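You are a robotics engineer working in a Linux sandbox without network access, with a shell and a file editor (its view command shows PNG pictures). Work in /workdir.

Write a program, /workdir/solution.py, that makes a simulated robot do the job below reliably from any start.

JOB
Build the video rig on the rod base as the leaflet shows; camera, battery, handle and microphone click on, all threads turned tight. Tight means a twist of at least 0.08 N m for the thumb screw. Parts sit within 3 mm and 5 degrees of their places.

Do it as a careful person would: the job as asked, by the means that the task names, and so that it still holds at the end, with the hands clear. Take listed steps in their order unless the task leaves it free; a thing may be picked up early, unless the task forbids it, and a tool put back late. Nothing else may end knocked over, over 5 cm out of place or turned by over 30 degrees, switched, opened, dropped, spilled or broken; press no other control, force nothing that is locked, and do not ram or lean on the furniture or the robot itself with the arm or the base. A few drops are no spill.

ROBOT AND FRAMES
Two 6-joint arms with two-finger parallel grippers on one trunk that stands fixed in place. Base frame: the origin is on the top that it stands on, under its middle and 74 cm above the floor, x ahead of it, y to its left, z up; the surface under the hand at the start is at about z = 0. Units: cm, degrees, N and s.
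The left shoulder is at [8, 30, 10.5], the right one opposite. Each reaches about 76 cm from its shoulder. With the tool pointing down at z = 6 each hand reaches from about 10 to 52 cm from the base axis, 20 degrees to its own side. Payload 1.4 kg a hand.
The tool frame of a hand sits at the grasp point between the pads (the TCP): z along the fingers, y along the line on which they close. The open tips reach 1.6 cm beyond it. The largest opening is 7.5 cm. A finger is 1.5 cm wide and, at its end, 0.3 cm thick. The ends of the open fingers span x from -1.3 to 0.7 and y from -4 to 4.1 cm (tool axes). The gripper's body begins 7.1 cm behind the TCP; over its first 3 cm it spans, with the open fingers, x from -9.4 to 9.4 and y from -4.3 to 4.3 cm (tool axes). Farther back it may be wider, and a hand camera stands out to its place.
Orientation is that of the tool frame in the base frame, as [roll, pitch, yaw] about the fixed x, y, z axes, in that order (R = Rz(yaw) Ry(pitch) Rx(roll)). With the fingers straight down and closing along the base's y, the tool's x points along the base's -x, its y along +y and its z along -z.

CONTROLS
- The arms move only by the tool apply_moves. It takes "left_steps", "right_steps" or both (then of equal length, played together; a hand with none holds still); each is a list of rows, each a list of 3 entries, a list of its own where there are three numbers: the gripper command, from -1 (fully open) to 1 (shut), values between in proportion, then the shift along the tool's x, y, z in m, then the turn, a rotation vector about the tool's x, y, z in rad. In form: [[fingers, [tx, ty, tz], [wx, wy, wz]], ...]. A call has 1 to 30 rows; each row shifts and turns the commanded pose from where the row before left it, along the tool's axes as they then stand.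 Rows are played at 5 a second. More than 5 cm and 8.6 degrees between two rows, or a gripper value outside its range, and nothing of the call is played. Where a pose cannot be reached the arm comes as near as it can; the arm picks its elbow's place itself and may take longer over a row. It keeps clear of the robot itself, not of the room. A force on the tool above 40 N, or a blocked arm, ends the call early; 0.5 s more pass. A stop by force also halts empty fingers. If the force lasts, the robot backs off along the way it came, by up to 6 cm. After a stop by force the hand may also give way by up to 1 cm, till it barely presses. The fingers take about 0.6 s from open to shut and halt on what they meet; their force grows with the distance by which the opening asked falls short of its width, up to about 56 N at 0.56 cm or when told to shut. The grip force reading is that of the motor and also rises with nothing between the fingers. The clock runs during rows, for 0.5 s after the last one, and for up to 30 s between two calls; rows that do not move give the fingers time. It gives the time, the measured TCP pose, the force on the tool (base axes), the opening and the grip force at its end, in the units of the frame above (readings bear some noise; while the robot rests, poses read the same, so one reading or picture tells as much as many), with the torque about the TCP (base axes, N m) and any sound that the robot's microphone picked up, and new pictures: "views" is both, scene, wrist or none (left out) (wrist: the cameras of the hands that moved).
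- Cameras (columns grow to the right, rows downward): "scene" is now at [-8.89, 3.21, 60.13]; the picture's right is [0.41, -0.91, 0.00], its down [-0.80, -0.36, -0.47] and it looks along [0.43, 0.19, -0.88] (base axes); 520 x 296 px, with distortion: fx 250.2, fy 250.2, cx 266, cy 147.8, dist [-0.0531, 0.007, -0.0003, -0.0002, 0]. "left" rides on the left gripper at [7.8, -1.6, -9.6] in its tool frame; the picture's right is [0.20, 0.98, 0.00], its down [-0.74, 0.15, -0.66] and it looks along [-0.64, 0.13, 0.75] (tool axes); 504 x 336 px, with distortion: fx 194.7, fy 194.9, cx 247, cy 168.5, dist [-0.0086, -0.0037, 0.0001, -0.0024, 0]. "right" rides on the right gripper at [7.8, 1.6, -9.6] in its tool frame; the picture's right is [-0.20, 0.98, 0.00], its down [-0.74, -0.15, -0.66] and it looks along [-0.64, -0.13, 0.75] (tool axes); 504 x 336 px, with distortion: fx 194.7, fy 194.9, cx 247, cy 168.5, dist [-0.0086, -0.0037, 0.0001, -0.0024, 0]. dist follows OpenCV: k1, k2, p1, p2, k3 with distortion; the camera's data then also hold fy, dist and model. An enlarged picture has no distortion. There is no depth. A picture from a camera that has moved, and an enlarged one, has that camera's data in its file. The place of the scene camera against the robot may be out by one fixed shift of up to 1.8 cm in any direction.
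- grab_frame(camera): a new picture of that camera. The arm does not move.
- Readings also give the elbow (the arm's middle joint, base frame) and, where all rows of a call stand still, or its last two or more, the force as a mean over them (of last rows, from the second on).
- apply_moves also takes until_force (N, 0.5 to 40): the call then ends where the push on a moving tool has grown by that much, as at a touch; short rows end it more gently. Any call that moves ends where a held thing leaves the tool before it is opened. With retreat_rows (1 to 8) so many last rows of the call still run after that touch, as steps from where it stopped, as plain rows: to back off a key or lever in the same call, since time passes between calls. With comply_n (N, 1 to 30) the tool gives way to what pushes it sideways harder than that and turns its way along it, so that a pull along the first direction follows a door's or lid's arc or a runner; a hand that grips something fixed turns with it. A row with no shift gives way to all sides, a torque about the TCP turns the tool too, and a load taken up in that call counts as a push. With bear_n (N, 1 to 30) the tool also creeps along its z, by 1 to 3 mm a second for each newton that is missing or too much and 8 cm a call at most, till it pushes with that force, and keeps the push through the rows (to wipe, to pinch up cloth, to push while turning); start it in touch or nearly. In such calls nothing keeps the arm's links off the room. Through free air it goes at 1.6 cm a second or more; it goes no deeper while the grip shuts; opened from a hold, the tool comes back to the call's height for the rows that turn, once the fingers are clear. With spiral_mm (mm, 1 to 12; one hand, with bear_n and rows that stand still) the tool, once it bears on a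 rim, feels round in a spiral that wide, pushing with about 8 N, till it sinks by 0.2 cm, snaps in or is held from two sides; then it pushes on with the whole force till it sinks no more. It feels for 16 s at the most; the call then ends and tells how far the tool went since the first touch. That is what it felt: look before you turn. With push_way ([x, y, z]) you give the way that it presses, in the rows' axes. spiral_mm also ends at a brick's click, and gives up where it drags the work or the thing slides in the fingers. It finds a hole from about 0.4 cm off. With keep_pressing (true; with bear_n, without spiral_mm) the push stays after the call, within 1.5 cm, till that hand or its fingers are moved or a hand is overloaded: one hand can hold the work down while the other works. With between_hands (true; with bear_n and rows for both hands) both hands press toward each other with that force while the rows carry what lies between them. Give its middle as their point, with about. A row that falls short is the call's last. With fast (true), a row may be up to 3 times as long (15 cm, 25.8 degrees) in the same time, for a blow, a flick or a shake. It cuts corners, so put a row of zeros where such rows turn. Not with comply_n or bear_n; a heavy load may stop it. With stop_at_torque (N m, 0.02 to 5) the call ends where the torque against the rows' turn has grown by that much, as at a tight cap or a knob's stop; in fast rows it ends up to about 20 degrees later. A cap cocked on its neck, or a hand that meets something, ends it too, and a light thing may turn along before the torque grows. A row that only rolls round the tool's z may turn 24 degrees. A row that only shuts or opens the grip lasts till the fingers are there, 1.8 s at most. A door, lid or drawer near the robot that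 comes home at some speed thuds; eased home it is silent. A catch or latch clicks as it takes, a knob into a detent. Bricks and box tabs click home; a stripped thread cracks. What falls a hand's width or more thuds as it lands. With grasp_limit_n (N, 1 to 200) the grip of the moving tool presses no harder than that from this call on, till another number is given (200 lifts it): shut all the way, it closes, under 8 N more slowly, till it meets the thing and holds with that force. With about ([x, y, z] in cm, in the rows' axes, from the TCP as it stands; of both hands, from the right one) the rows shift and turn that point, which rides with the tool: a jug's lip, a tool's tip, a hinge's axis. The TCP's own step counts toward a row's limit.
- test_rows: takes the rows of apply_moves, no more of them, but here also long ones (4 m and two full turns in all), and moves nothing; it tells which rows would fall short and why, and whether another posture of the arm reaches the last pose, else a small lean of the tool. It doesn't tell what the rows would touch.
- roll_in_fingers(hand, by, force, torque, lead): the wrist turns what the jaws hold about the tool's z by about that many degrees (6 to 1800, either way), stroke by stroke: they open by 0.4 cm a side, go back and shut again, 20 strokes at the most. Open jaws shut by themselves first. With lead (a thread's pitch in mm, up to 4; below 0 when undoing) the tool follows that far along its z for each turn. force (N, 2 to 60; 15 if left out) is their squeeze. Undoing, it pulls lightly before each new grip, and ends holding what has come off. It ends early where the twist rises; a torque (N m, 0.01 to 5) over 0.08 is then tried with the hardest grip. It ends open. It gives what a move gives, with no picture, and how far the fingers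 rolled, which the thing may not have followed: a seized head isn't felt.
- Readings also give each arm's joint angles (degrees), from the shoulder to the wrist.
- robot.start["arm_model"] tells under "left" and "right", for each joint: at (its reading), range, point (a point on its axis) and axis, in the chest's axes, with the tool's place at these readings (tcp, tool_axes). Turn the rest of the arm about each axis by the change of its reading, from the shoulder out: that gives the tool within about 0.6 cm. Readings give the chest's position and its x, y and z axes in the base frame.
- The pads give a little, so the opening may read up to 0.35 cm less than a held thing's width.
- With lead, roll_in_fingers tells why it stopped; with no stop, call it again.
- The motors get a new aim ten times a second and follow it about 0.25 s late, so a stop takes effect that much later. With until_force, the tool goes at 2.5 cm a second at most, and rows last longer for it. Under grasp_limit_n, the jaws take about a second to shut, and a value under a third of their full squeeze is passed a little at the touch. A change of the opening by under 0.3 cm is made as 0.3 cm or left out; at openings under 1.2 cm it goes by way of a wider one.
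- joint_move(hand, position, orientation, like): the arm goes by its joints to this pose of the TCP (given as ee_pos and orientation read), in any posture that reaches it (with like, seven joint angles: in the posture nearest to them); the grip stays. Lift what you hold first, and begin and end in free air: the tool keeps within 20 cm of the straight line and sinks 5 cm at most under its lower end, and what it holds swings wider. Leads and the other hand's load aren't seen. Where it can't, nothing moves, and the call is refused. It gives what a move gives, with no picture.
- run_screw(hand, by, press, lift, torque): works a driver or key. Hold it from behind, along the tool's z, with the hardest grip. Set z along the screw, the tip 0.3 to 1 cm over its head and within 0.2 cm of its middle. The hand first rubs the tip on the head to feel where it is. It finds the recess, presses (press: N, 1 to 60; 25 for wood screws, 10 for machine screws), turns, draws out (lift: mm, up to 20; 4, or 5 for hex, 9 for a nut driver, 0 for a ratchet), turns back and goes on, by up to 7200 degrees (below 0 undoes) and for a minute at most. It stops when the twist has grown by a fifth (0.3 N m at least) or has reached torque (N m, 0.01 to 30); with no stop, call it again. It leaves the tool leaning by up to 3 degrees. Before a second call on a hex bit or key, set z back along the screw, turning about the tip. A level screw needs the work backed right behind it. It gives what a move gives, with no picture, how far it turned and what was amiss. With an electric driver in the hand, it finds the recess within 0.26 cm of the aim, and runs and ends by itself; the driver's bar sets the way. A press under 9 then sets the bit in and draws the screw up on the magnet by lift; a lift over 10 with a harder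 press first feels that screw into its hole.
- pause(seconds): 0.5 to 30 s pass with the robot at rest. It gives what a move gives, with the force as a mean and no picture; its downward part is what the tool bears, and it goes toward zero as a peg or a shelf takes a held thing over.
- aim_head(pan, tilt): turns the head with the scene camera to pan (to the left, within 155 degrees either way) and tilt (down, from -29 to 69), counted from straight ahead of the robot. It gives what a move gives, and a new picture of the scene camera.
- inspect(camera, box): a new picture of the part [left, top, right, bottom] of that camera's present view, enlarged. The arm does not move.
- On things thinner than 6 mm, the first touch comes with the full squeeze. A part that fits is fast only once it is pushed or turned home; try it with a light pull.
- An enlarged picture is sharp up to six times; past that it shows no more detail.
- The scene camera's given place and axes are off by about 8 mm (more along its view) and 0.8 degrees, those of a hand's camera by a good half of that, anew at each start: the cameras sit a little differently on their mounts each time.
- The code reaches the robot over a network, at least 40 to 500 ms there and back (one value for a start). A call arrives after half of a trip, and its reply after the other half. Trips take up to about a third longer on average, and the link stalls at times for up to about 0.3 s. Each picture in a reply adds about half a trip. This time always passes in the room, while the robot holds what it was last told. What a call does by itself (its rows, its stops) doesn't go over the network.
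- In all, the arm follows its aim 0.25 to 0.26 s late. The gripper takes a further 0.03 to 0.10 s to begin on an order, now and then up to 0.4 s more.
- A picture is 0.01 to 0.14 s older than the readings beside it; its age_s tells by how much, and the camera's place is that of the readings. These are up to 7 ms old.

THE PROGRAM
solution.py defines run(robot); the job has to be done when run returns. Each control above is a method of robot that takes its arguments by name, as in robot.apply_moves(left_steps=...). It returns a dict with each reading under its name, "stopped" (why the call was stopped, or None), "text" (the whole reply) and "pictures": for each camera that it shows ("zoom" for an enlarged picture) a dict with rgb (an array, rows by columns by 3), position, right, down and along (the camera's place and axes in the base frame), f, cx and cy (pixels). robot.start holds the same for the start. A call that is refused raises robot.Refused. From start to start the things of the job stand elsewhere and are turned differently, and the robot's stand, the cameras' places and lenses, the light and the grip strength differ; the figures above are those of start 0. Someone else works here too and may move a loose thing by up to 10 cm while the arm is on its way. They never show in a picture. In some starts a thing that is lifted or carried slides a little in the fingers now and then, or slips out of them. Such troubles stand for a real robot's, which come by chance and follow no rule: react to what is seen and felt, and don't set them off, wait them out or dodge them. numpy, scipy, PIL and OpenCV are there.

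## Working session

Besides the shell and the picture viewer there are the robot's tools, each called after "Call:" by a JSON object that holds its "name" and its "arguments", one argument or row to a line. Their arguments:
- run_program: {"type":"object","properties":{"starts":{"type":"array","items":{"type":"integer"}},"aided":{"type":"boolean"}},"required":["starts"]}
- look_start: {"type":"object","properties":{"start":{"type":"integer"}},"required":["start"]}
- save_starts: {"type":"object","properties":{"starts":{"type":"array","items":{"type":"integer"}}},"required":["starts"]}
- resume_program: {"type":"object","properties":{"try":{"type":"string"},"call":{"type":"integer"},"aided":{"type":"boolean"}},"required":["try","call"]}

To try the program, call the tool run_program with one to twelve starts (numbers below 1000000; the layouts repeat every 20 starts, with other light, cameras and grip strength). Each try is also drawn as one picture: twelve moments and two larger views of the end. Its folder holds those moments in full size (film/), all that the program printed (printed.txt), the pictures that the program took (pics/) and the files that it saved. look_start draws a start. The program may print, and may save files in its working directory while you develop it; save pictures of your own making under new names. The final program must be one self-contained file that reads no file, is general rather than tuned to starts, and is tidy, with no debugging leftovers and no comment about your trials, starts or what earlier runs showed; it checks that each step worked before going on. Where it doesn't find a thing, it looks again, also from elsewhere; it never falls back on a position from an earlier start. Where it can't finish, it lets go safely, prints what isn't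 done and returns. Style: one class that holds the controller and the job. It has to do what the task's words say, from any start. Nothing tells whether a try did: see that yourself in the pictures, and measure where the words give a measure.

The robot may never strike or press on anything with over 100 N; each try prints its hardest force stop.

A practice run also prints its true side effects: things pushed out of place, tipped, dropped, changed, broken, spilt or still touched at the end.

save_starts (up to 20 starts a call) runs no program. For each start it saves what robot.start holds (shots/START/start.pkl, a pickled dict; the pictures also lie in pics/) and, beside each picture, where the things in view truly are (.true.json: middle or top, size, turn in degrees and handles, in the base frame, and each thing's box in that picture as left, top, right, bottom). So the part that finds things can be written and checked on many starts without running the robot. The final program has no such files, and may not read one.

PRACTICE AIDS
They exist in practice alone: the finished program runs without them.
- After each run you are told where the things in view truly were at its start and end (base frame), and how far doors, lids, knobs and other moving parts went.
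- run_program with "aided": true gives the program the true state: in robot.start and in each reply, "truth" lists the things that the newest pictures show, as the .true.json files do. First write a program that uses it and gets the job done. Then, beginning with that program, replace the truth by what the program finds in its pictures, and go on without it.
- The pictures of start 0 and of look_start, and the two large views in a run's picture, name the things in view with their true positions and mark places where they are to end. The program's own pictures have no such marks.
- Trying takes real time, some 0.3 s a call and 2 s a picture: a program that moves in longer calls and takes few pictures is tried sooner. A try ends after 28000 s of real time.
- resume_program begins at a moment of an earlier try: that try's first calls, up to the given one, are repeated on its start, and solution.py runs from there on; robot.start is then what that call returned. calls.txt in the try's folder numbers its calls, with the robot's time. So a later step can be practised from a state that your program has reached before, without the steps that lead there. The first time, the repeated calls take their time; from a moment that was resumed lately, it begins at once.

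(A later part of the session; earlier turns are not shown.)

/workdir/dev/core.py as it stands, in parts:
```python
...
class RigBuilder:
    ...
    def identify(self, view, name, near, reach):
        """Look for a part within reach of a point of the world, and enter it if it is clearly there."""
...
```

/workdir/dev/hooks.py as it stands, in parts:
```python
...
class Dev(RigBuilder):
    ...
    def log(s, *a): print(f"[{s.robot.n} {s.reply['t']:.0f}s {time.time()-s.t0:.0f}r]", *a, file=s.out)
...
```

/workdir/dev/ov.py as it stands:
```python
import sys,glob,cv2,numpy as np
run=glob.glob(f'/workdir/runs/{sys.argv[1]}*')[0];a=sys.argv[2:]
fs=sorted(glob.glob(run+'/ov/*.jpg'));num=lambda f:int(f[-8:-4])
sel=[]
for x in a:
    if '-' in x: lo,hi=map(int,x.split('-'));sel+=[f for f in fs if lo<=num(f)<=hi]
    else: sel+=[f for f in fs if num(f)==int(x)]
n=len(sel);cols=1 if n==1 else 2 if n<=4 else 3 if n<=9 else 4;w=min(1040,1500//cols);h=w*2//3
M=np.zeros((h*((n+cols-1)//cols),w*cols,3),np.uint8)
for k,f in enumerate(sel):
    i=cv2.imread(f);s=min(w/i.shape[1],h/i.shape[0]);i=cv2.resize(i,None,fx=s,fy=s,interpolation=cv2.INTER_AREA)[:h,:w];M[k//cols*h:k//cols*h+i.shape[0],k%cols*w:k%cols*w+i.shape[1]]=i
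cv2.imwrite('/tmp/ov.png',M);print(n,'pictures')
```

Call:
{"name": "run_program", "arguments": {
  "starts": [0,1,2,3,5,6,7,8],
  "aided": true
}}

```text
start 0: the program ran to its end; ended at 704 s after 262 calls; force stops 0; side effects: none; picture: runs/045_start0/film.png
truly, at the start (base frame, cm): rig rod middle [22.4, 24.1, 1.5], turned 30.0 degrees; rig rod middle [43.2, 45.0, 1.5], turned 75.0 degrees; matte box hood middle [17.1, 50.2, 6.1], turned 13.0 degrees; orange filter slide middle [38.0, 27.8, 5.8], turned -90.0 degrees; green filter slide middle [38.0, 22.2, 5.8], turned -90.0 degrees; thumb screw middle [35.2, 31.6, 1.8], turned 60.0 degrees; thumb screw middle [45.5, 19.2, 1.7], turned 169.0 degrees; box camera middle [12.5, -15.3, 3.1], turned 138.0 degrees; block battery middle [36.7, -24.6, 2.8], turned -144.0 degrees; top handle middle [44.6, -15.3, 2.1], turned -174.0 degrees; rig microphone middle [36.7, -4.6, 2.0], turned 79.0 degrees; white lead middle [37.0, -33.0, 0.3]; green lead middle [37.0, -36.5, 0.3]; yellow lead middle [37.0, -40.0, 0.3]; white plug middle [54.0, -33.0, 0.6], turned -90.0 degrees; green plug middle [54.3, -36.4, 0.6], turned -90.0 degrees
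truly, at the end (base frame, cm): rig rod middle [28.0, 17.7, 3.0], turned -90.0 degrees; lens support middle [41.3, 35.5, 2.8], turned 29.0 degrees; matte box hood middle [8.1, 10.0, 5.3], turned -180.0 degrees; orange filter slide middle [38.0, 27.8, 5.8], turned -90.0 degrees; green filter slide middle [38.0, 22.2, 5.8], turned -90.0 degrees; thumb screw middle [35.2, 31.6, 1.8], turned 60.0 degrees; thumb screw middle [45.5, 19.2, 1.7], turned 169.0 degrees; box camera middle [12.4, -15.3, 3.1], turned 138.0 degrees; block battery middle [36.7, -24.6, 2.8], turned -135.0 degrees; top handle middle [44.6, -15.3, 2.1], turned -174.0 degrees; rig microphone middle [36.7, -4.6, 2.0], turned 79.0 degrees; red plug middle [20.0, 65.0, 0.6], turned -90.0 degrees; blue plug middle [20.0, 61.0, 0.6], turned -90.0 degrees
Trouble: the rod 1 is not where it was.
Trouble: the rod 1 is not where it was.
Trouble: no way to bring the near rod to its place.
Trouble: no way to bring the near rod to its place.
Trouble: no way to bring the near rod to its place.
Trouble: no way to bring the near rod to its place.
Trouble: no way to bring the near rod to its place.
Trouble: no way to bring the near rod to its place.
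Not done: near rod, far thumb screw, near thumb screw, lens support, camera, hood, green filter, orange filter, battery, handle, microphone.

start 1: the program ran to its end; ended at 2920 s after 1350 calls; force stops 0; side effects: none; picture: runs/045_start1/film.png
truly, at the start (base frame, cm): rig rod middle [28.8, 34.5, 1.5], turned 21.0 degrees; rig rod middle [48.0, 36.4, 1.5], turned -78.0 degrees; lens support middle [24.9, 24.2, 2.8], turned 157.0 degrees; matte box hood middle [29.3, 51.0, 6.1], turned 143.0 degrees; orange filter slide middle [43.0, 27.8, 5.8], turned -90.0 degrees; green filter slide middle [43.0, 22.2, 5.8], turned -90.0 degrees; thumb screw middle [50.2, -0.8, 1.8], turned -68.0 degrees; thumb screw middle [50.4, 21.0, 1.8], turned -175.0 degrees; box camera middle [22.2, -15.5, 3.6], turned 165.0 degrees; block battery middle [47.5, -20.7, 2.8], turned -71.0 degrees; top handle middle [37.0, -13.0, 3.8], turned -90.0 degrees; rig microphone middle [41.7, 2.2, 2.0], turned 0.0 degrees; white lead middle [42.0, -33.0, 0.3]; green lead middle [42.0, -36.5, 0.3]; yellow lead middle [42.0, -40.0, 0.3]; video rig work board middle [35.5, 13.5, 1.5], turned -90.0 degrees
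truly, at the end (base frame, cm): rig rod middle [33.2, 15.3, 3.0], turned 83.0 degrees; rig rod middle [27.2, 16.1, 3.0], turned 83.0 degrees; lens support middle [30.3, 16.6, 3.6], turned 83.0 degrees; matte box hood middle [31.4, 26.0, 6.1], turned -96.0 degrees; orange filter slide middle [43.0, 27.7, 5.8], turned -90.0 degrees; green filter slide middle [43.0, 22.1, 5.8], turned -90.0 degrees; thumb screw middle [26.8, 13.0, 5.2], turned 120.0 degrees; box camera middle [29.5, 9.9, 8.1], turned -97.0 degrees; block battery middle [47.4, -20.8, 2.8], turned -69.0 degrees; top handle middle [37.0, -13.1, 3.8], turned -90.0 degrees; rig microphone middle [45.6, 1.5, 2.0], turned -18.0 degrees
Trouble: row 1 steps farther than a row can; nothing moved.
Trouble: the hood did not go in.
Trouble: the hood did not go in.
Trouble: the hood did not go in.
Trouble: the hood did not go in.
Trouble: the hood sticks.
Trouble: the hood sticks.
Trouble: the hood sticks.
Not done: hood, green filter, orange filter, battery, handle, microphone.

start 2: the program crashed; ended at 1954 s after 812 calls; force stops 0; side effects: none; picture: runs/045_start2/film.png
truly, at the start (base frame, cm): rig rod middle [22.6, 32.5, 1.5], turned -17.0 degrees; rig rod middle [44.7, 42.6, 1.5], turned -47.0 degrees; lens support middle [22.4, 22.6, 2.8], turned -24.0 degrees; matte box hood middle [24.3, 51.6, 6.1], turned -47.0 degrees; orange filter slide middle [43.0, 27.8, 5.8], turned -90.0 degrees; green filter slide middle [43.0, 22.2, 5.8], turned -90.0 degrees; thumb screw middle [50.7, 4.2, 1.8], turned -70.0 degrees; thumb screw middle [36.9, 25.9, 1.8], turned -1.0 degrees; box camera middle [22.3, -21.2, 3.6], turned -54.0 degrees; block battery middle [52.1, -15.6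, 2.6], turned 0.0 degrees; top handle middle [43.4, -19.0, 2.1], turned -39.0 degrees; rig microphone middle [49.0, -6.0, 2.2], turned 6.0 degrees; white lead middle [42.0, -33.0, 0.3]; green lead middle [42.0, -36.5, 0.3]; yellow lead middle [42.0, -40.0, 0.3]; video rig work board middle [35.5, 13.5, 1.5], turned -90.0 degrees
truly, at the end (base frame, cm): rig rod middle [26.9, 17.5, 3.0], turned 90.0 degrees; rig rod middle [32.9, 17.5, 3.0], turned -90.0 degrees; lens support middle [29.9, 18.4, 3.6], turned -90.0 degrees; matte box hood middle [21.8, 55.3, 4.3], turned -47.0 degrees; orange filter slide middle [43.0, 27.8, 5.8], turned -90.0 degrees; green filter slide middle [43.0, 22.2, 5.8], turned -90.0 degrees; thumb screw middle [26.9, 14.4, 5.2], turned -55.0 degrees; box camera middle [30.0, 11.7, 8.1], turned -91.0 degrees; block battery middle [52.4, -15.7, 2.5], turned 0.0 degrees; top handle middle [43.4, -19.0, 2.1], turned -39.0 degrees; rig microphone middle [49.0, -6.0, 2.2], turned 6.0 degrees
 arm was blocked; the commanded pose is now the measured one.
Trouble: the right arm was stopped: stopped in row 10 (right hand): the arm was blocked; the commanded pose is now the measured one.
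Trouble: the right arm was stopped: stopped in row 10 (right hand): the arm was blocked; the commanded pose is now the measured one.
Trouble: the right arm was stopped: stopped in row 10 (right hand): the arm was blocked; the commanded pose is now the measured one.
Trouble: the left arm was stopped: stopped in row 6 (left hand): the held thing left the tool; the commanded pose is now the measured one.
Trouble: no way to bring the hood to its place.
Trouble: no way to bring the hood to its place.
Traceback (most recent call last):
  File "solution.py", line 2264, in wrapped
    try: action(*a)
         ~~~~~~^^^^
  File "solution.py", line 2260, in fit
    s.checkpoint('STEP ' + step); RigBuilder.fit(s, step); name = s.placed[step]
                                  ~~~~~~~~~~~~~~^^^^^^^^^
  File "solution.py", line 2066, in fit
    self.fetch(step)
    ~~~~~~~~~~^^^^^^
  File "solution.py", line 2034, in fetch
    raise RuntimeError(f"no way to bring the {step} to its place")
RuntimeError: no way to bring the hood to its place

During handling of the above exception, another exception occurred:

Traceback (most recent call last):
  File "solution.py", line 2294, in run
    try: j.build()
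         ~~~~~~~^^
  File "solution.py", line 2146, in build
    if self.persist(self.prepare) and all(self.persist(self.fit, step) for step in STEPS):
                                      ~~~^^^^^^^^^^^^^^^^^^^^^^^^^^^^^^^^^^^^^^^^^^^^^^^^
  File "solution.py", line 2146, in <genexpr>
    if self.persist(self.prepare) and all(self.persist(self.fit, step) for step in STEPS):
                                          ~~~~~~~~~~~~^^^^^^^^^^^^^^^^
  File "solution.py", line 2269, in persist
    return RigBuilder.persist(s, wrapped, *arguments)
           ~~~~~~~~~~~~~~~~~~^^^^^^^^^^^^^^^^^^^^^^^^
  File "solution.py", line 2120, in persist
    action(*arguments)
    ~~~~~~^^^^^^^^^^^^
  File "solution.py", line 2267, in wrapped
    if s.troubles > s.patience: raise SystemError('patience')
                                ^^^^^^^^^^^^^^^^^^^^^^^^^^^^^
SystemError: patience

start 3: the program crashed; ended at 3498 s after 1395 calls; force stops 0; side effects: none; picture: runs/045_start3/film.png
truly, at the start (base frame, cm): rig rod middle [21.8, 20.7, 1.5], turned 101.0 degrees; rig rod middle [47.3, 27.5, 1.5], turned 5.0 degrees; lens support middle [31.9, 8.6, 2.8], turned 10.0 degrees; matte box hood middle [23.4, 38.4, 6.1], turned -102.0 degrees; orange filter slide middle [43.0, 12.8, 5.8], turned -90.0 degrees; green filter slide middle [43.0, 7.2, 5.8], turned -90.0 degrees; thumb screw middle [46.4, 19.4, 1.8], turned -55.0 degrees; thumb screw middle [51.1, -5.5, 1.3], turned -3.0 degrees; box camera middle [21.6, -31.7, 3.6], turned 103.0 degrees; block battery middle [43.8, -32.0, 2.8], turned -136.0 degrees; top handle middle [45.5, -40.9, 2.1], turned -160.0 degrees; rig microphone middle [41.9, -18.4, 2.2], turned 28.0 degrees; blue lead middle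 [42.0, 46.0, 0.3]; white lead middle [42.0, -48.0, 0.3]; red lead middle [42.0, 50.0, 0.3]; green lead middle [42.0, -51.5, 0.3]
truly, at the end (base frame, cm): rig rod middle [33.4, 2.3, 2.9], turned 88.0 degrees; rig rod middle [27.4, 2.4, 2.9], turned -92.0 degrees; lens support middle [30.4, 3.2, 3.6], turned 88.0 degrees; matte box hood middle [30.5, 8.7, 6.8], turned -91.0 degrees; orange filter slide middle [30.6, 8.2, 9.3], turned -91.0 degrees; green filter slide middle [13.8, 22.5, 0.3], turned -101.0 degrees; thumb screw middle [27.3, -0.7, 5.2], turned -125.0 degrees; box camera middle [30.2, -3.5, 8.1], turned -91.0 degrees; block battery middle [30.0, -14.3, 8.0], turned -91.0 degrees; top handle middle [30.2, -7.4, 14.4], turned -91.0 degrees; rig microphone middle [30.2, -6.8, 19.1], turned 90.0 degrees; rod base middle [30.1, -8.2, 2.8], turned -91.0 degrees; video rig work board middle [35.5, -1.6, 1.5], turned -90.0 degrees; video rig leaflet middle [64.7, -1.6, 13.3], turned -89.0 degrees
Trouble: the fingers did not close on the thumb screw 1.
Trouble: out of the left arm's reach.
Trouble: the green filter did not stay where it was put.
Trouble: the orange filter sticks.
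Trouble: the orange filter sticks.
Trouble: the orange filter sticks.
Trouble: the orange filter sticks.
Trouble: out of the left arm's reach.
Trouble: the orange filter is not where it was.
Traceback (most recent call last):
  File "solution.py", line 2264, in wrapped
    try: action(*a)
         ~~~~~~^^^^
  File "solution.py", line 2260, in fit
    s.checkpoint('STEP ' + step); RigBuilder.fit(s, step); name = s.placed[step]
                                  ~~~~~~~~~~~~~~^^^^^^^^^
  File "solution.py", line 2075, in fit
    raise RuntimeError(f"the {name} did not click on")
RuntimeError: the microphone did not click on

During handling of the above exception, another exception occurred:

Traceback (most recent call last):
  File "solution.py", line 2294, in run
    try: j.build()
         ~~~~~~~^^
  File "solution.py", line 2146, in build
    if self.persist(self.prepare) and all(self.persist(self.fit, step) for step in STEPS):
                                      ~~~^^^^^^^^^^^^^^^^^^^^^^^^^^^^^^^^^^^^^^^^^^^^^^^^
  File "solution.py", line 2146, in <genexpr>
    if self.persist(self.prepare) and all(self.persist(self.fit, step) for step in STEPS):
                                          ~~~~~~~~~~~~^^^^^^^^^^^^^^^^
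  File "solution.py", line 2269, in persist
    return RigBuilder.persist(s, wrapped, *arguments)
           ~~~~~~~~~~~~~~~~~~^^^^^^^^^^^^^^^^^^^^^^^^
  File "solution.py", line 2120, in persist
    action(*arguments)
    ~~~~~~^^^^^^^^^^^^
  File "solution.py", line 2267, in wrapped
    if s.troubles > s.patience: raise SystemError('patience')
                                ^^^^^^^^^^^^^^^^^^^^^^^^^^^^^
SystemError: patience

start 5: the program crashed; ended at 3195 s after 1175 calls; force stops 0; side effects: rig mic is still touched; picture: runs/045_start5/film.png
truly, at the start (base frame, cm): rig rod middle [22.6, 33.3, 1.5], turned -141.0 degrees; rig rod middle [46.4, 55.6, 1.5], turned -164.0 degrees; lens support middle [24.4, 23.4, 2.8], turned 89.0 degrees; matte box hood middle [22.9, 54.4, 6.1], turned 61.0 degrees; orange filter slide middle [43.0, 32.8, 5.8], turned -90.0 degrees; green filter slide middle [43.0, 27.2, 5.8], turned -90.0 degrees; thumb screw middle [48.0, 20.9, 1.8], turned -170.0 degrees; thumb screw middle [39.3, 8.7, 1.8], turned -90.0 degrees; box camera middle [12.7, -12.1, 2.8], turned 71.0 degrees; block battery middle [43.5, -16.0, 2.8], turned 179.0 degrees; top handle middle [37.0, -8.0, 3.8], turned -90.0 degrees; rig microphone middle [40.0, 15.9, 2.0], turned -108.0 degrees; white lead middle [42.0, -28.0, 0.3]; green lead middle [42.0, -31.5, 0.3]; yellow lead middle [42.0, -35.0, 0.3]; video rig work board middle [35.5, 18.5, 1.5], turned -90.0 degrees
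truly, at the end (base frame, cm): rig rod middle [27.0, 22.4, 2.9], turned 89.0 degrees; lens support middle [30.0, 23.3, 3.6], turned 90.0 degrees; matte box hood middle [30.1, 28.9, 6.8], turned -91.0 degrees; orange filter slide middle [30.2, 28.4, 9.3], turned -91.0 degrees; green filter slide middle [30.1, 26.6, 9.3], turned -91.0 degrees; thumb screw middle [27.0, 19.3, 5.2], turned 163.0 degrees; box camera middle [30.0, 16.6, 8.1], turned -90.0 degrees; block battery middle [30.0, 5.8, 8.0], turned -89.0 degrees; top handle middle [30.0, 12.7, 14.4], turned -91.0 degrees; rig microphone middle [30.2, 7.8, 18.9], turned 87.0 degrees; rod base middle [30.0, 11.9, 2.8], turned -90.0 degrees; video rig work board middle [35.5, 18.5, 1.5], turned -90.0 degrees; white plug middle [25.0, -28.0, 0.6], turned -90.0 degrees; video rig leaflet middle [63.3, 27.2, 13.3], turned -93.0 degrees; white lead middle [42.0, -28.0, 0.3]; green plug middle [24.7, -31.4, 0.6], turned -90.0 degrees
 2 did not go in.
Trouble: the fingers did not close on the thumb screw 1.
Trouble: the camera is not where it was.
Trouble: the right arm was stopped: stopped in row 6 (right hand): the arm was blocked (hand on something outside); the commanded pose is now the measured one.
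Trouble: the right arm was stopped: stopped in row 6 (right hand): the arm was blocked (hand on something outside); the commanded pose is now the measured one.
Trouble: the microphone did not click on.
Trouble: the right arm was stopped: stopped in row 6 (right hand): the arm was blocked (hand on something outside); the commanded pose is now the measured one.
Trouble: the right arm was stopped: stopped in row 6 (right hand): the arm was blocked (hand on something outside); the commanded pose is now the measured one.
Traceback (most recent call last):
  File "solution.py", line 2264, in wrapped
    try: action(*a)
         ~~~~~~^^^^
  File "solution.py", line 2260, in fit
    s.checkpoint('STEP ' + step); RigBuilder.fit(s, step); name = s.placed[step]
                                  ~~~~~~~~~~~~~~^^^^^^^^^
  File "solution.py", line 2075, in fit
    raise RuntimeError(f"the {name} did not click on")
RuntimeError: the microphone did not click on

During handling of the above exception, another exception occurred:

Traceback (most recent call last):
  File "solution.py", line 2294, in run
    try: j.build()
         ~~~~~~~^^
  File "solution.py", line 2146, in build
    if self.persist(self.prepare) and all(self.persist(self.fit, step) for step in STEPS):
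                                      ~~~^^^^^^^^^^^^^^^^^^^^^^^^^^^^^^^^^^^^^^^^^^^^^^^^
  File "solution.py", line 2146, in <genexpr>
    if self.persist(self.prepare) and all(self.persist(self.fit, step) for step in STEPS):
                                          ~~~~~~~~~~~~^^^^^^^^^^^^^^^^
  File "solution.py", line 2269, in persist
    return RigBuilder.persist(s, wrapped, *arguments)
           ~~~~~~~~~~~~~~~~~~^^^^^^^^^^^^^^^^^^^^^^^^
  File "solution.py", line 2120, in persist
    action(*arguments)
    ~~~~~~^^^^^^^^^^^^
  File "solution.py", line 2267, in wrapped
    if s.troubles > s.patience: raise SystemError('patience')
                                ^^^^^^^^^^^^^^^^^^^^^^^^^^^^^
SystemError: patience

start 6: the program ran to its end; ended at 908 s after 368 calls; force stops 0; side effects: none; picture: runs/045_start6/film.png
truly, at the start (base frame, cm): rig rod middle [23.3, 22.7, 1.5], turned 120.0 degrees; rig rod middle [47.6, 29.7, 1.5], turned -21.0 degrees; lens support middle [23.4, 9.5, 2.8], turned 28.0 degrees; matte box hood middle [22.0, 37.2, 6.1], turned -47.0 degrees; orange filter slide middle [43.0, 12.8, 5.8], turned -90.0 degrees; green filter slide middle [43.0, 7.2, 5.8], turned -90.0 degrees; thumb screw middle [40.0, 3.0, 1.8], turned -103.0 degrees; thumb screw middle [48.2, -22.5, 1.8], turned -135.0 degrees; box camera middle [22.3, -32.9, 3.6], turned -22.0 degrees; block battery middle [46.1, -32.4, 2.8], turned 167.0 degrees; top handle middle [37.2, -26.9, 2.1], turned -119.0 degrees; rig microphone middle [43.4, -15.0, 2.0], turned 14.0 degrees; blue lead middle [42.0, 46.0, 0.3]; white lead middle [42.0, -48.0, 0.3]; red lead middle [42.0, 50.0, 0.3]; blue plug middle [25.0, 46.0, 0.6], turned -90.0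 degrees
truly, at the end (base frame, cm): rig rod middle [33.0, 2.5, 3.0], turned 90.0 degrees; rig rod middle [27.0, 2.5, 3.0], turned -89.0 degrees; lens support middle [13.2, 6.9, 2.0], turned 30.0 degrees; matte box hood middle [22.0, 37.2, 6.1], turned -46.0 degrees; orange filter slide middle [43.0, 12.8, 5.8], turned -90.0 degrees; green filter slide middle [43.0, 7.2, 5.8], turned -90.0 degrees; thumb screw middle [40.0, 3.0, 1.8], turned -103.0 degrees; thumb screw middle [37.1, -37.8, 1.8], turned -180.0 degrees; box camera middle [22.3, -32.9, 3.6], turned -22.0 degrees; block battery middle [46.1, -32.4, 2.8], turned 167.0 degrees; top handle middle [37.2, -27.0, 2.1], turned -119.0 degrees; rig microphone middle [43.4, -15.0, 2.0], turned 14.0 degrees
Trouble: the fingers did not close on the thumb screw 1.
Trouble: the fingers did not close on the thumb screw 1.
Trouble: the fingers did not close on the thumb screw 1.
Trouble: the fingers did not close on the thumb screw 1.
Trouble: the fingers did not close on the thumb screw 1.
Trouble: the fingers did not close on the thumb screw 1.
Trouble: the fingers did not close on the thumb screw 1.
Not done: far thumb screw, near thumb screw, lens support, camera, hood, green filter, orange filter, battery, handle, microphone.

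start 7: the program ran to its end; ended at 1067 s after 361 calls; force stops 0; side effects: none; picture: runs/045_start7/film.png
truly, at the start (base frame, cm): rig rod middle [23.1, 26.0, 1.5], turned 24.0 degrees; rig rod middle [46.3, 15.4, 1.5], turned -62.0 degrees; lens support middle [28.1, 4.6, 2.8], turned -113.0 degrees; matte box hood middle [22.1, 12.5, 6.1], turned 101.0 degrees; orange filter slide middle [43.0, 2.8, 5.8], turned -90.0 degrees; green filter slide middle [43.0, -2.8, 5.8], turned -90.0 degrees; thumb screw middle [55.5, -1.6, 0.9], turned -178.0 degrees; thumb screw middle [50.1, -14.5, 1.8], turned -100.0 degrees; box camera middle [17.9, -43.2, 3.1], turned 144.0 degrees; block battery middle [44.8, -53.2, 2.8], turned -91.0 degrees; top handle middle [41.0, -41.9, 2.1], turned 38.0 degrees; rig microphone middle [45.3, -32.1, 2.3], turned -23.0 degrees; blue lead middle [42.0, 36.0, 0.3]; red lead middle [42.0, 40.0, 0.3]; rod base middle [30.0, -18.0, 2.8], turned -90.0 degrees; blue plug middle [25.0, 36.0, 0.6], turned -90.0 degrees
truly, at the end (base frame, cm): rig rod middle [27.0, -7.5, 3.0], turned -90.0 degrees; rig rod middle [33.0, -7.5, 3.0], turned -89.0 degrees; lens support middle [13.0, 1.4, 2.0], turned -150.0 degrees; matte box hood middle [22.1, 12.5, 6.1], turned 101.0 degrees; orange filter slide middle [43.0, 2.8, 5.8], turned -90.0 degrees; green filter slide middle [43.0, -2.8, 5.8], turned -90.0 degrees; thumb screw middle [55.5, -1.6, 0.9], turned -178.0 degrees; thumb screw middle [33.0, -10.6, 5.2], turned 24.0 degrees; box camera middle [17.8, -43.3, 3.1], turned 144.0 degrees; block battery middle [44.8, -53.3, 2.8], turned -91.0 degrees; top handle middle [41.0, -41.9, 2.1], turned 38.0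 degrees; rig microphone middle [45.2, -32.2, 2.3], turned -23.0 degrees
Trouble: the fingers did not close on the thumb screw 1.
Trouble: no way to bring the near thumb screw to its place.
Trouble: no way to bring the near thumb screw to its place.
Trouble: no way to bring the near thumb screw to its place.
Trouble: no way to bring the near thumb screw to its place.
Trouble: no way to bring the near thumb screw to its place.
Trouble: no way to bring the near thumb screw to its place.
Trouble: no way to bring the near thumb screw to its place.
Not done: near thumb screw, lens support, camera, hood, green filter, orange filter, battery, handle, microphone.

start 8: the program ran to its end; ended at 787 s after 267 calls; force stops 0; side effects: none; picture: runs/045_start8/film.png
truly, at the start (base frame, cm): rig rod middle [22.1, 21.1, 1.5], turned 149.0 degrees; rig rod middle [44.3, 24.1, 1.5], turned 85.0 degrees; lens support middle [29.7, 9.9, 2.8], turned 105.0 degrees; matte box hood middle [22.4, 35.3, 6.1], turned 68.0 degrees; orange filter slide middle [43.0, 12.8, 5.8], turned -90.0 degrees; green filter slide middle [43.0, 7.2, 5.8], turned -90.0 degrees; thumb screw middle [38.7, -20.9, 1.8], turned -167.0 degrees; thumb screw middle [37.7, 2.1, 1.8], turned -153.0 degrees; box camera middle [22.8, -30.1, 3.6], turned -177.0 degrees; block battery middle [52.2, -26.8, 2.6], turned 0.0 degrees; top handle middle [37.0, -28.0, 3.8], turned -90.0 degrees; rig microphone middle [43.9, -10.4, 2.1], turned 1.0 degrees; blue lead middle [42.0, 46.0, 0.3]; white lead middle [42.0, -48.0, 0.3]; red lead middle [42.0, 50.0, 0.3]; blue plug middle [25.0, 46.0, 0.6], turned -90.0 degrees
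truly, at the end (base frame, cm): rig rod middle [33.0, 2.5, 3.0], turned 90.0 degrees; rig rod middle [43.1, 22.8, 1.6], turned -5.0 degrees; lens support middle [13.1, -7.9, 2.0], turned 1.0 degrees; matte box hood middle [22.4, 35.3, 6.1], turned 68.0 degrees; orange filter slide middle [43.0, 12.8, 5.8], turned -90.0 degrees; green filter slide middle [43.0, 7.2, 5.8], turned -90.0 degrees; thumb screw middle [38.7, -20.9, 1.8], turned -167.0 degrees; thumb screw middle [27.8, -39.1, 1.8], turned -60.0 degrees; box camera middle [22.8, -30.1, 3.6], turned -177.0 degrees; block battery middle [52.2, -26.8, 2.6], turned 0.0 degrees; top handle middle [37.0, -28.0, 3.8], turned -90.0 degrees; rig microphone middle [43.9, -10.4, 2.1], turned 1.0 degrees
Trouble: the left arm was stopped: stopped in row 8 (left hand): the held thing left the tool; the commanded pose is now the measured one.
Trouble: the rod 2 is not where it was.
Trouble: no way to bring the near rod to its place.
Trouble: no way to bring the near rod to its place.
Trouble: no way to bring the near rod to its place.
Trouble: no way to bring the near rod to its place.
Trouble: the rod 2 is not where it was.
Not done: near rod, far thumb screw, near thumb screw, lens support, camera, hood, green filter, orange filter, battery, handle, microphone.
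```

```bash
cd /workdir; cat > dev/sm.sh <<'EOF'
#!/bin/bash
# usage: sm.sh RUN_startS [from] [to] : short story of a run
awk -v n=${2:-0} -v m=${3:-99999} '{split($1,a,"[");if(a[2]+0>=n&&a[2]+0<=m)print}' /workdir/runs/$1/log.txt | grep -E "TROUBLE|FORGET|DONE|PICK|PUT|identify.*True" | sed -E "s/ +/ /g; s/ [0-9]+s [0-9]+r\]/]/; s/'(fit|wrapped|fetch|bring)', //g; s/ grasp \[.*//; s/(PUT.*) \[.*/\1/; s/thumb screw/scr/g; s/(identify [a-z 12]+) \[.*True/\1/; s/the commanded pose is now the measured one//" | cut -c1-150
EOF
cat > dev/dt.sh <<'EOF'
#!/bin/bash
# usage: dt.sh RUN_startS from to [width]: details
awk -v n=$2 -v m=$3 '{split($1,a,"[");if(a[2]+0>=n&&a[2]+0<=m)print}' /workdir/runs/$1/log.txt | grep -v -E "see [a-z]+:(bench|base) (share|FAILED)|route |CHECKPOINT" | sed -E 's/ +/ /g; s/ [0-9]+s [0-9]+r\]/]/; s/surprise/sur/; s/ off [0-9.]+px//; s/thumb screw/scr/g; s/\[ /[/g; s/ \]/]/g' | cut -c1-${4:-170}
EOF
chmod +x dev/*.sh; dev/sm.sh 045_start0; echo; dev/sm.sh 045_start8 100; echo;  dev/sm.sh 045_start6 150
```

```text
[10] identify green filter [13.07 15.34 1.12 0.01 0.01 0.01]
[11] identify orange filter [13.1 20.99 1.08 0.02 -0. 0.01]
[12] identify camera [-17.58 -22.17 2.91 -1.72 -0.81 -1.75]
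[13] identify hood [-4.79 43.78 0.9 -0.01 0.02 1.78]
[14] identify battery [ 10.45 -34.51 2.94 -1.57 0.25 -0.33]
[15] identify handle [ 19.89 -24.66 2.16 -1.31 1.19 1.27]
[16] identify lens support [-9.07 29.6 0.66 -0.01 0. -0.18]
[17] identify microphone [ 9.96 -11.88 1.83 1.97 -0.17 2.25]
[18] identify rod 1 [-2.71 17.03 1.57 0. -0. -1.04]
[19] identify rod 2 [18.06 37.9 1.61 0. 0.02 2.87]
[20] identify scr 1 [20.4 12.15 1.76 -1.08 1.28 1.08]
[21] identify scr 2 [10.12 24.64 1.74 0.39 1.53 -0.43]
[54] PICK rod 1 left w 1.5
[58] TROUBLE the rod 1 is not where it was ['pick', 'pick', 'seize']
[64] PICK rod 1 left w 1.5
[76] PUT rod 1 left None
[95] PICK rod 2 left w 1.5
[105] PUT rod 2 left far rod
[146] DONE far rod rod 2 error 0.55 [([7.6, 47.0, 0.8], -57.0, 124), ([28.0, 17.7, 3.0], -90.0, 1), ([25.0, 7.0, 2.8], -90.0, 0)]
[151] PICK rod 1 left w 1.5
[154] TROUBLE the rod 1 is not where it was ['pick', 'pick', 'seize']
[159] PICK lens support left w 1.8
[171] PUT lens support left None
[189] PICK hood left w 6.34
[198] PUT hood left None
[216] PICK hood right w 6.34
[231] PUT hood right None
[247] TROUBLE no way to bring the near rod to its place ['fetch']
[254] TROUBLE no way to bring the near rod to its place ['fetch']
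[256] TROUBLE no way to bring the near rod to its place ['fetch']
[258] TROUBLE no way to bring the near rod to its place ['fetch']
[260] TROUBLE no way to bring the near rod to its place ['fetch']
[262] TROUBLE no way to bring the near rod to its place ['fetch']

[122] DONE far rod rod 1 error 0.30 [([33.0, 2.5, 3.0], 90.0, 15), ([44.3, 24.1, 1.5], 85.0, 0), ([30.0, -8.0, 2.8], -90.0, 0)]
[126] PICK rod 2 left w 1.5
[137] PUT rod 2 left near rod
[139] TROUBLE the left arm was stopped: stopped in row 8 (left hand): the held thing left the tool;  ['put', 'put', 'present', 'travel', 'glide', 'dri
[149] PICK rod 2 left w 1.5
[153] TROUBLE the rod 2 is not where it was ['pick', 'pick', 'seize']
[160] PICK lens support left w 1.8
[174] PUT lens support left None
[190] PICK scr 2 right w 1.9
[205] PUT scr 2 right None
[221] PICK scr 2 right w 1.9
[231] PUT scr 2 right None
[248] TROUBLE no way to bring the near rod to its place ['fetch']
[254] TROUBLE no way to bring the near rod to its place ['fetch']
[256] TROUBLE no way to bring the near rod to its place ['fetch']
[258] TROUBLE no way to bring the near rod to its place ['fetch']
[261] PICK rod 2 left w 1.5
[265] TROUBLE the rod 2 is not where it was ['pick', 'pick', 'seize']

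[159] DONE near rod rod 2 error 0.20 [([33.0, 2.5, 3.0], 90.0, 1), ([27.0, 2.5, 3.0], -89.0, 15), ([30.0, -8.0, 2.8], -90.0, 0)]
[163] PICK scr 1 right w 1.9
[179] PICK scr 1 left w 1.9
[191] TROUBLE the fingers did not close on the scr 1 ['hand_over', 'pick', 'pick', 'seize']
[204] PICK scr 1 left w 1.9
[216] TROUBLE the fingers did not close on the scr 1 ['hand_over', 'pick', 'pick', 'seize']
[229] PICK scr 1 left w 1.9
[241] TROUBLE the fingers did not close on the scr 1 ['hand_over', 'pick', 'pick', 'seize']
[255] PICK scr 1 left w 1.9
[267] TROUBLE the fingers did not close on the scr 1 ['hand_over', 'pick', 'pick', 'seize']
[280] PICK scr 1 left w 1.9
[292] TROUBLE the fingers did not close on the scr 1 ['hand_over', 'pick', 'pick', 'seize']
[306] PICK scr 1 left w 1.9
[318] TROUBLE the fingers did not close on the scr 1 ['hand_over', 'pick', 'pick', 'seize']
[333] PICK scr 1 left w 1.9
[345] TROUBLE the fingers did not close on the scr 1 ['hand_over', 'pick', 'pick', 'seize']
[345] PUT scr 1 right None
```

```bash
cd /workdir; dev/dt.sh 045_start0 50 94 150 | grep -v -E "settle|play"; dev/dt.sh 045_start0 146 158 150| grep -v -E "settle|play"; dev/dt.sh 045_start8 136 158 150| grep -v -E "settle|play"; python3 dev/ov.py 045_start0 58 68 78-94 154-158
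```

```text
[50] STILL MOVING 0.27
[50] see right:right share 1.04 n 143 sur 0.1 moved 0.00cm 0.0deg
[54] PLAN rod 1 2.2s 0>l0:1.7
[54] PLAN rod 2 1.7s 0>l15:2.1
[54] PLAN rod 1 2.1s 0>l0:1.7
[54] PICK rod 1 left w 1.5 grasp [0. 1.5 1.] [0. 0. -1.]
[58] see left:rod 1 share 0.92 n 145 sur 20.9 moved 5.51cm 3.7deg colour 0.67
[58] TROUBLE the rod 1 is not where it was ['fit', 'fit', 'fetch', 'bring', 'pick', 'pick', 'seize']
[64] PLAN rod 1 3.1s 8>l16:4.6
[64] PLAN rod 2 2.5s 6>l7:1.9
[64] PLAN rod 1 2.5s 8>l7:3.7
[64] PLAN rod 1 2.9s 8>l7:3.7
[64] PICK rod 1 left w 1.5 grasp [0. 1.34 1.19] [0. 0.13 -0.99]
[69] see left:rod 1 share 0.95 n 139 sur 2.2 moved 0.15cm 1.2deg colour 0.72
[71] see left:rod 1 share 0.95 n 146 sur 0.3 moved 0.02cm 0.4deg colour 0.73
[76] PLAN rod 1 3.1s 7>l7:0.4
[76] PUT rod 1 left None [-17. 40.5 0.75 -0. -0. -2.62]
[81] see left:rod 1 share 0.84 n 92 sur 16.1 moved 0.62cm 8.6deg colour 0.77
[82] see scene:rod 1 FAILED n 0
[86] see left:rod 1 share 0.87 n 94 sur 2.4 moved 0.11cm 1.2deg colour 0.79
[87] see scene:rod 1 FAILED n 0
[88] advance to -0.45 got -0.04 lag [0.07 0.48 0.52 -0.95 -0.18 -0.04] F [1.2, -0.6, 1.2] side [0.08 0.01 0.] [0.06 -0.18 -0.13]
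[94] see left:rod 1 share 0.79 n 113 sur 2.9 moved 0.24cm 3.2deg colour 0.83
[146] see scene:rod 2 share 0.97 n 73 sur 0.2 moved 0.00cm 0.1deg colour 0.64
[146] LEFT rod 2 [2.96 10.67 2.99 -0.01 0. 0.] off [0.16 0.69] [([7.6, 47.0, 0.8], -57.0, 124), ([28.0, 17.7, 3.0], -90.0, 1), ([25.0, 7.0, 2.8], -90.
[146] DONE far rod rod 2 error 0.55 [([7.6, 47.0, 0.8], -57.0, 124), ([28.0, 17.7, 3.0], -90.0, 1), ([25.0, 7.0, 2.8], -90.0, 0)]
[151] PLAN rod 1 1.9s 4>l7:1.7
[151] PLAN rod 1 2.1s 4>l7:1.7
[151] PICK rod 1 left w 1.5 grasp [-0. -3.13 0.99] [0. 0.13 -0.99]
[154] see left:rod 1 share 0.85 n 142 sur 12.7 moved 4.16cm 12.4deg colour 0.83
[154] TROUBLE the rod 1 is not where it was ['fit', 'fit', 'fetch', 'bring', 'pick', 'pick', 'seize']
[137] PLAN rod 2 2.9s 0>l29:0.2
[137] PUT rod 2 left near rod [-3. 10.51 3.01 0. 0. 0.]
[139] TROUBLE the left arm was stopped: stopped in row 8 (left hand): the held thing left the tool; the commanded pose is now the measured one ['fit',
[141] see left:rod 2 FAILED n 91
[142] see scene:rod 2 share 0.93 n 58 sur 28.8 moved 5.84cm 20.3deg colour 0.81
[149] see scene:rod 2 share 0.80 n 112 sur 21.6 moved 3.63cm 62.0deg colour 0.72
[149] PLAN rod 2 2.5s 0>l14:6.0
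[149] PLAN rod 2 2.1s 0>l14:6.0
[149] PICK rod 2 left w 1.5 grasp [0.3 3.31 1.12] [-0.25 -0.26 -0.93]
[153] see left:rod 2 FAILED n 104
[153] TROUBLE the rod 2 is not where it was ['fit', 'fit', 'fetch', 'bring', 'pick', 'pick', 'seize']
11 pictures
```

View /tmp/ov.png

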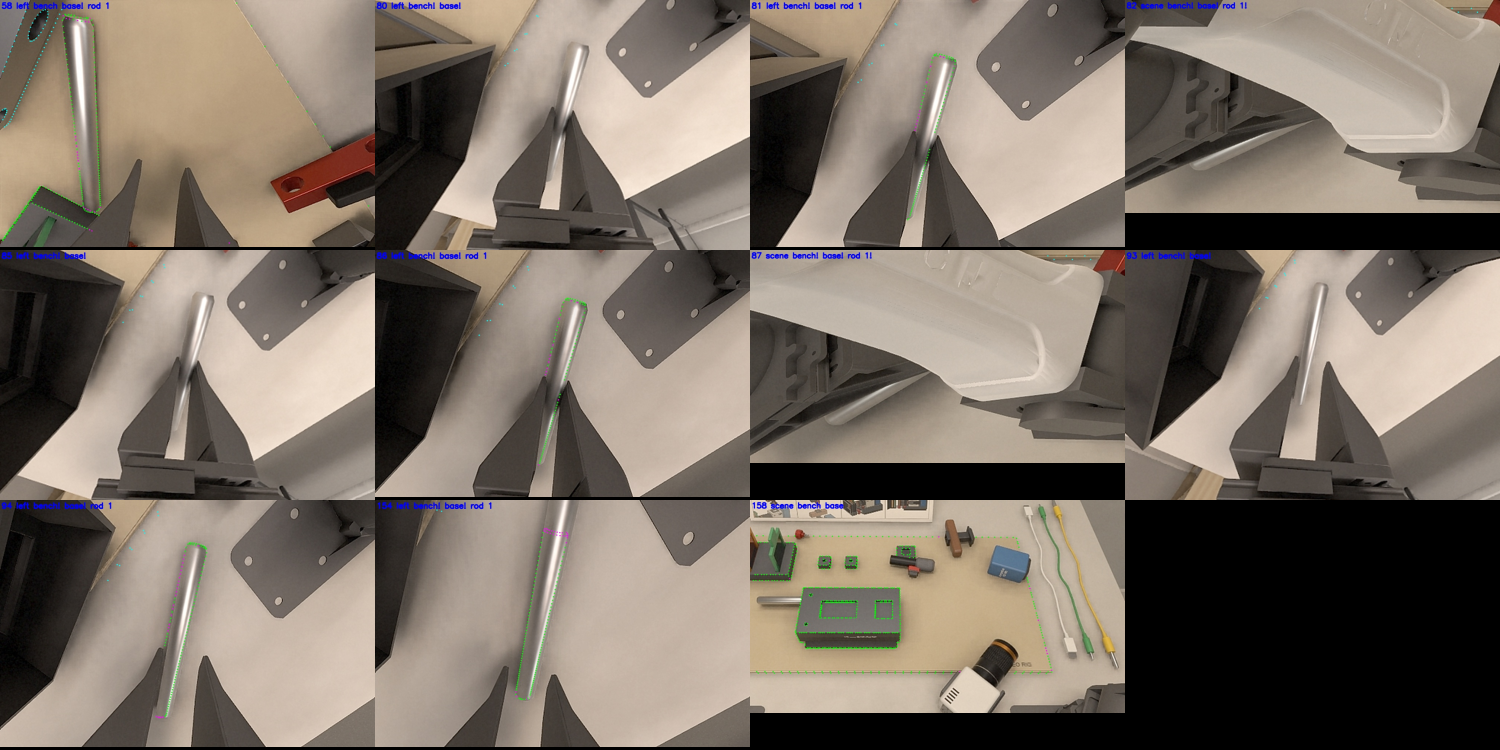

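```bash
cd /workdir; dev/dt.sh 045_start6 163 217 190 | head -48; python3 dev/ov.py 045_start6 167-191
```

```text
[163] PLAN scr 1 0.9s 22>rH l0:6.6
[163] PLAN scr 2 7.0s 17>rH l0:8.0
[163] PLAN scr 1 0.6s 22>rH l0:6.6
[163] PICK scr 1 right w 1.9 grasp [-1.17 0.31 0.53] [0.93 -0.25 0.26]
[164] play right 1 {} lag [-0.28 0.29 -0.42 0.35 -0.2 0.1] F [-0.1, -0.6, 1.0] w 3.06 []
[167] see right:scr 1 share 0.93 n 94 sur 2.3 moved 0.12cm 1.3deg colour 0.83
[169] see right:scr 1 share 0.97 n 98 sur 0.5 moved 0.06cm 0.4deg colour 0.81
[173] settle in 3 [-0.03 -0.01 0.06] 0.07
[174] play right 1 {'grasp_limit_n': 200} lag [0.01 0.1 0.15 0.11 0.01 0.05] F [2.7, 1.2, 0.0] w 1.74 []
[175] PLAN scr 1 0.4s 21>rH l0:4.0
[178] see right:scr 1 share 1.04 n 66 sur 0.5 moved 0.13cm 1.0deg colour 0.79
[179] see scene:scr 1 share 1.02 n 32 sur 1.8 moved 0.03cm 0.6deg colour 0.91
[179] PICK scr 1 left w 1.9 grasp [0. 0. 2.1] [0. 0. -1.]
[180] play left 1 {} lag [0.2 0.27 -0.39 0.09 0.11 -0.13] F [-1.5, 1.0, 0.9] w 2.96 []
[183] see left:scr 1 share 0.99 n 52 sur 0.9 moved 0.11cm 0.3deg colour 0.95
[185] see left:scr 1 share 1.01 n 57 sur 0.6 moved 0.05cm 0.5deg colour 0.91
[189] settle in 3 [0.09 -0.04 0.01] 0.10
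[190] play left 1 {'grasp_limit_n': 200} lag [-0.09 0.12 -0.01 -0.43 -0.08 -0.17] F [-1.7, 1.6, 0.2] w 0.0 []
[191] play left 1 {} lag [-0.2 0.14 0.01 0.89 -0.82 -0.21] F [-1.1, 0.8, 0.4] w 3.01 []
[191] TROUBLE the fingers did not close on the scr 1 ['fit', 'fit', 'fetch', 'bring', 'hand_over', 'pick', 'pick', 'seize']
[192] play left 1 {} lag [-0.08 0.12 -0.09 1. -0.76 -0.4] F [-0.5, 1.2, 0.9] w 4.0 []
[194] play right 1 {'grasp_limit_n': 200} lag [0.28 -0.24 0.24 -0.21 -0.2 0.15] F [1.0, 0.3, -0.2] w 1.74 []
[196] see right:scr 1 share 1.04 n 66 sur 0.6 moved 0.10cm 3.6deg colour 0.81
[197] see scene:scr 1 FAILED n 11
[201] PLAN scr 1 0.4s 70>rH l0:5.6
[201] PLAN scr 1 0.2s 70>rH l0:5.6
[203] see right:scr 1 share 1.02 n 65 sur 0.2 moved 0.05cm 0.8deg colour 0.83
[204] see scene:scr 1 share 1.01 n 33 sur 1.7 moved 0.03cm 0.5deg colour 0.92
[204] PICK scr 1 left w 1.9 grasp [0. 0. 2.1] [0. 0. -1.]
[205] play left 1 {} lag [0.28 0.27 -0.18 0.23 0.33 -0.01] F [0.3, -0.7, 0.1] w 3.01 []
[208] see left:scr 1 share 1.01 n 51 sur 2.2 moved 0.15cm 0.5deg colour 0.94
[210] see left:scr 1 share 1.02 n 54 sur 2.5 moved 0.03cm 1.2deg colour 0.90
[214] settle in 3 [0.01 0.02 0.12] 0.12
[215] play left 1 {'grasp_limit_n': 200} lag [-0.07 -0.02 0.03 1.42 -1. -0.31] F [-1.4, 2.0, 0.9] w 0.0 []
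[216] play left 1 {} lag [-0.02 -0.09 -0.02 -0.74 -0.35 0.03] F [-3.6, 3.7, -0.4] w 2.99 []
[216] TROUBLE the fingers did not close on the scr 1 ['fit', 'fit', 'fetch', 'bring', 'hand_over', 'pick', 'pick', 'seize']
[217] play left 1 {} lag [0.01 -0.12 -0.15 -0.92 -0.03 0.24] F [-1.8, 2.7, 1.0] w 3.97 []
6 pictures
```

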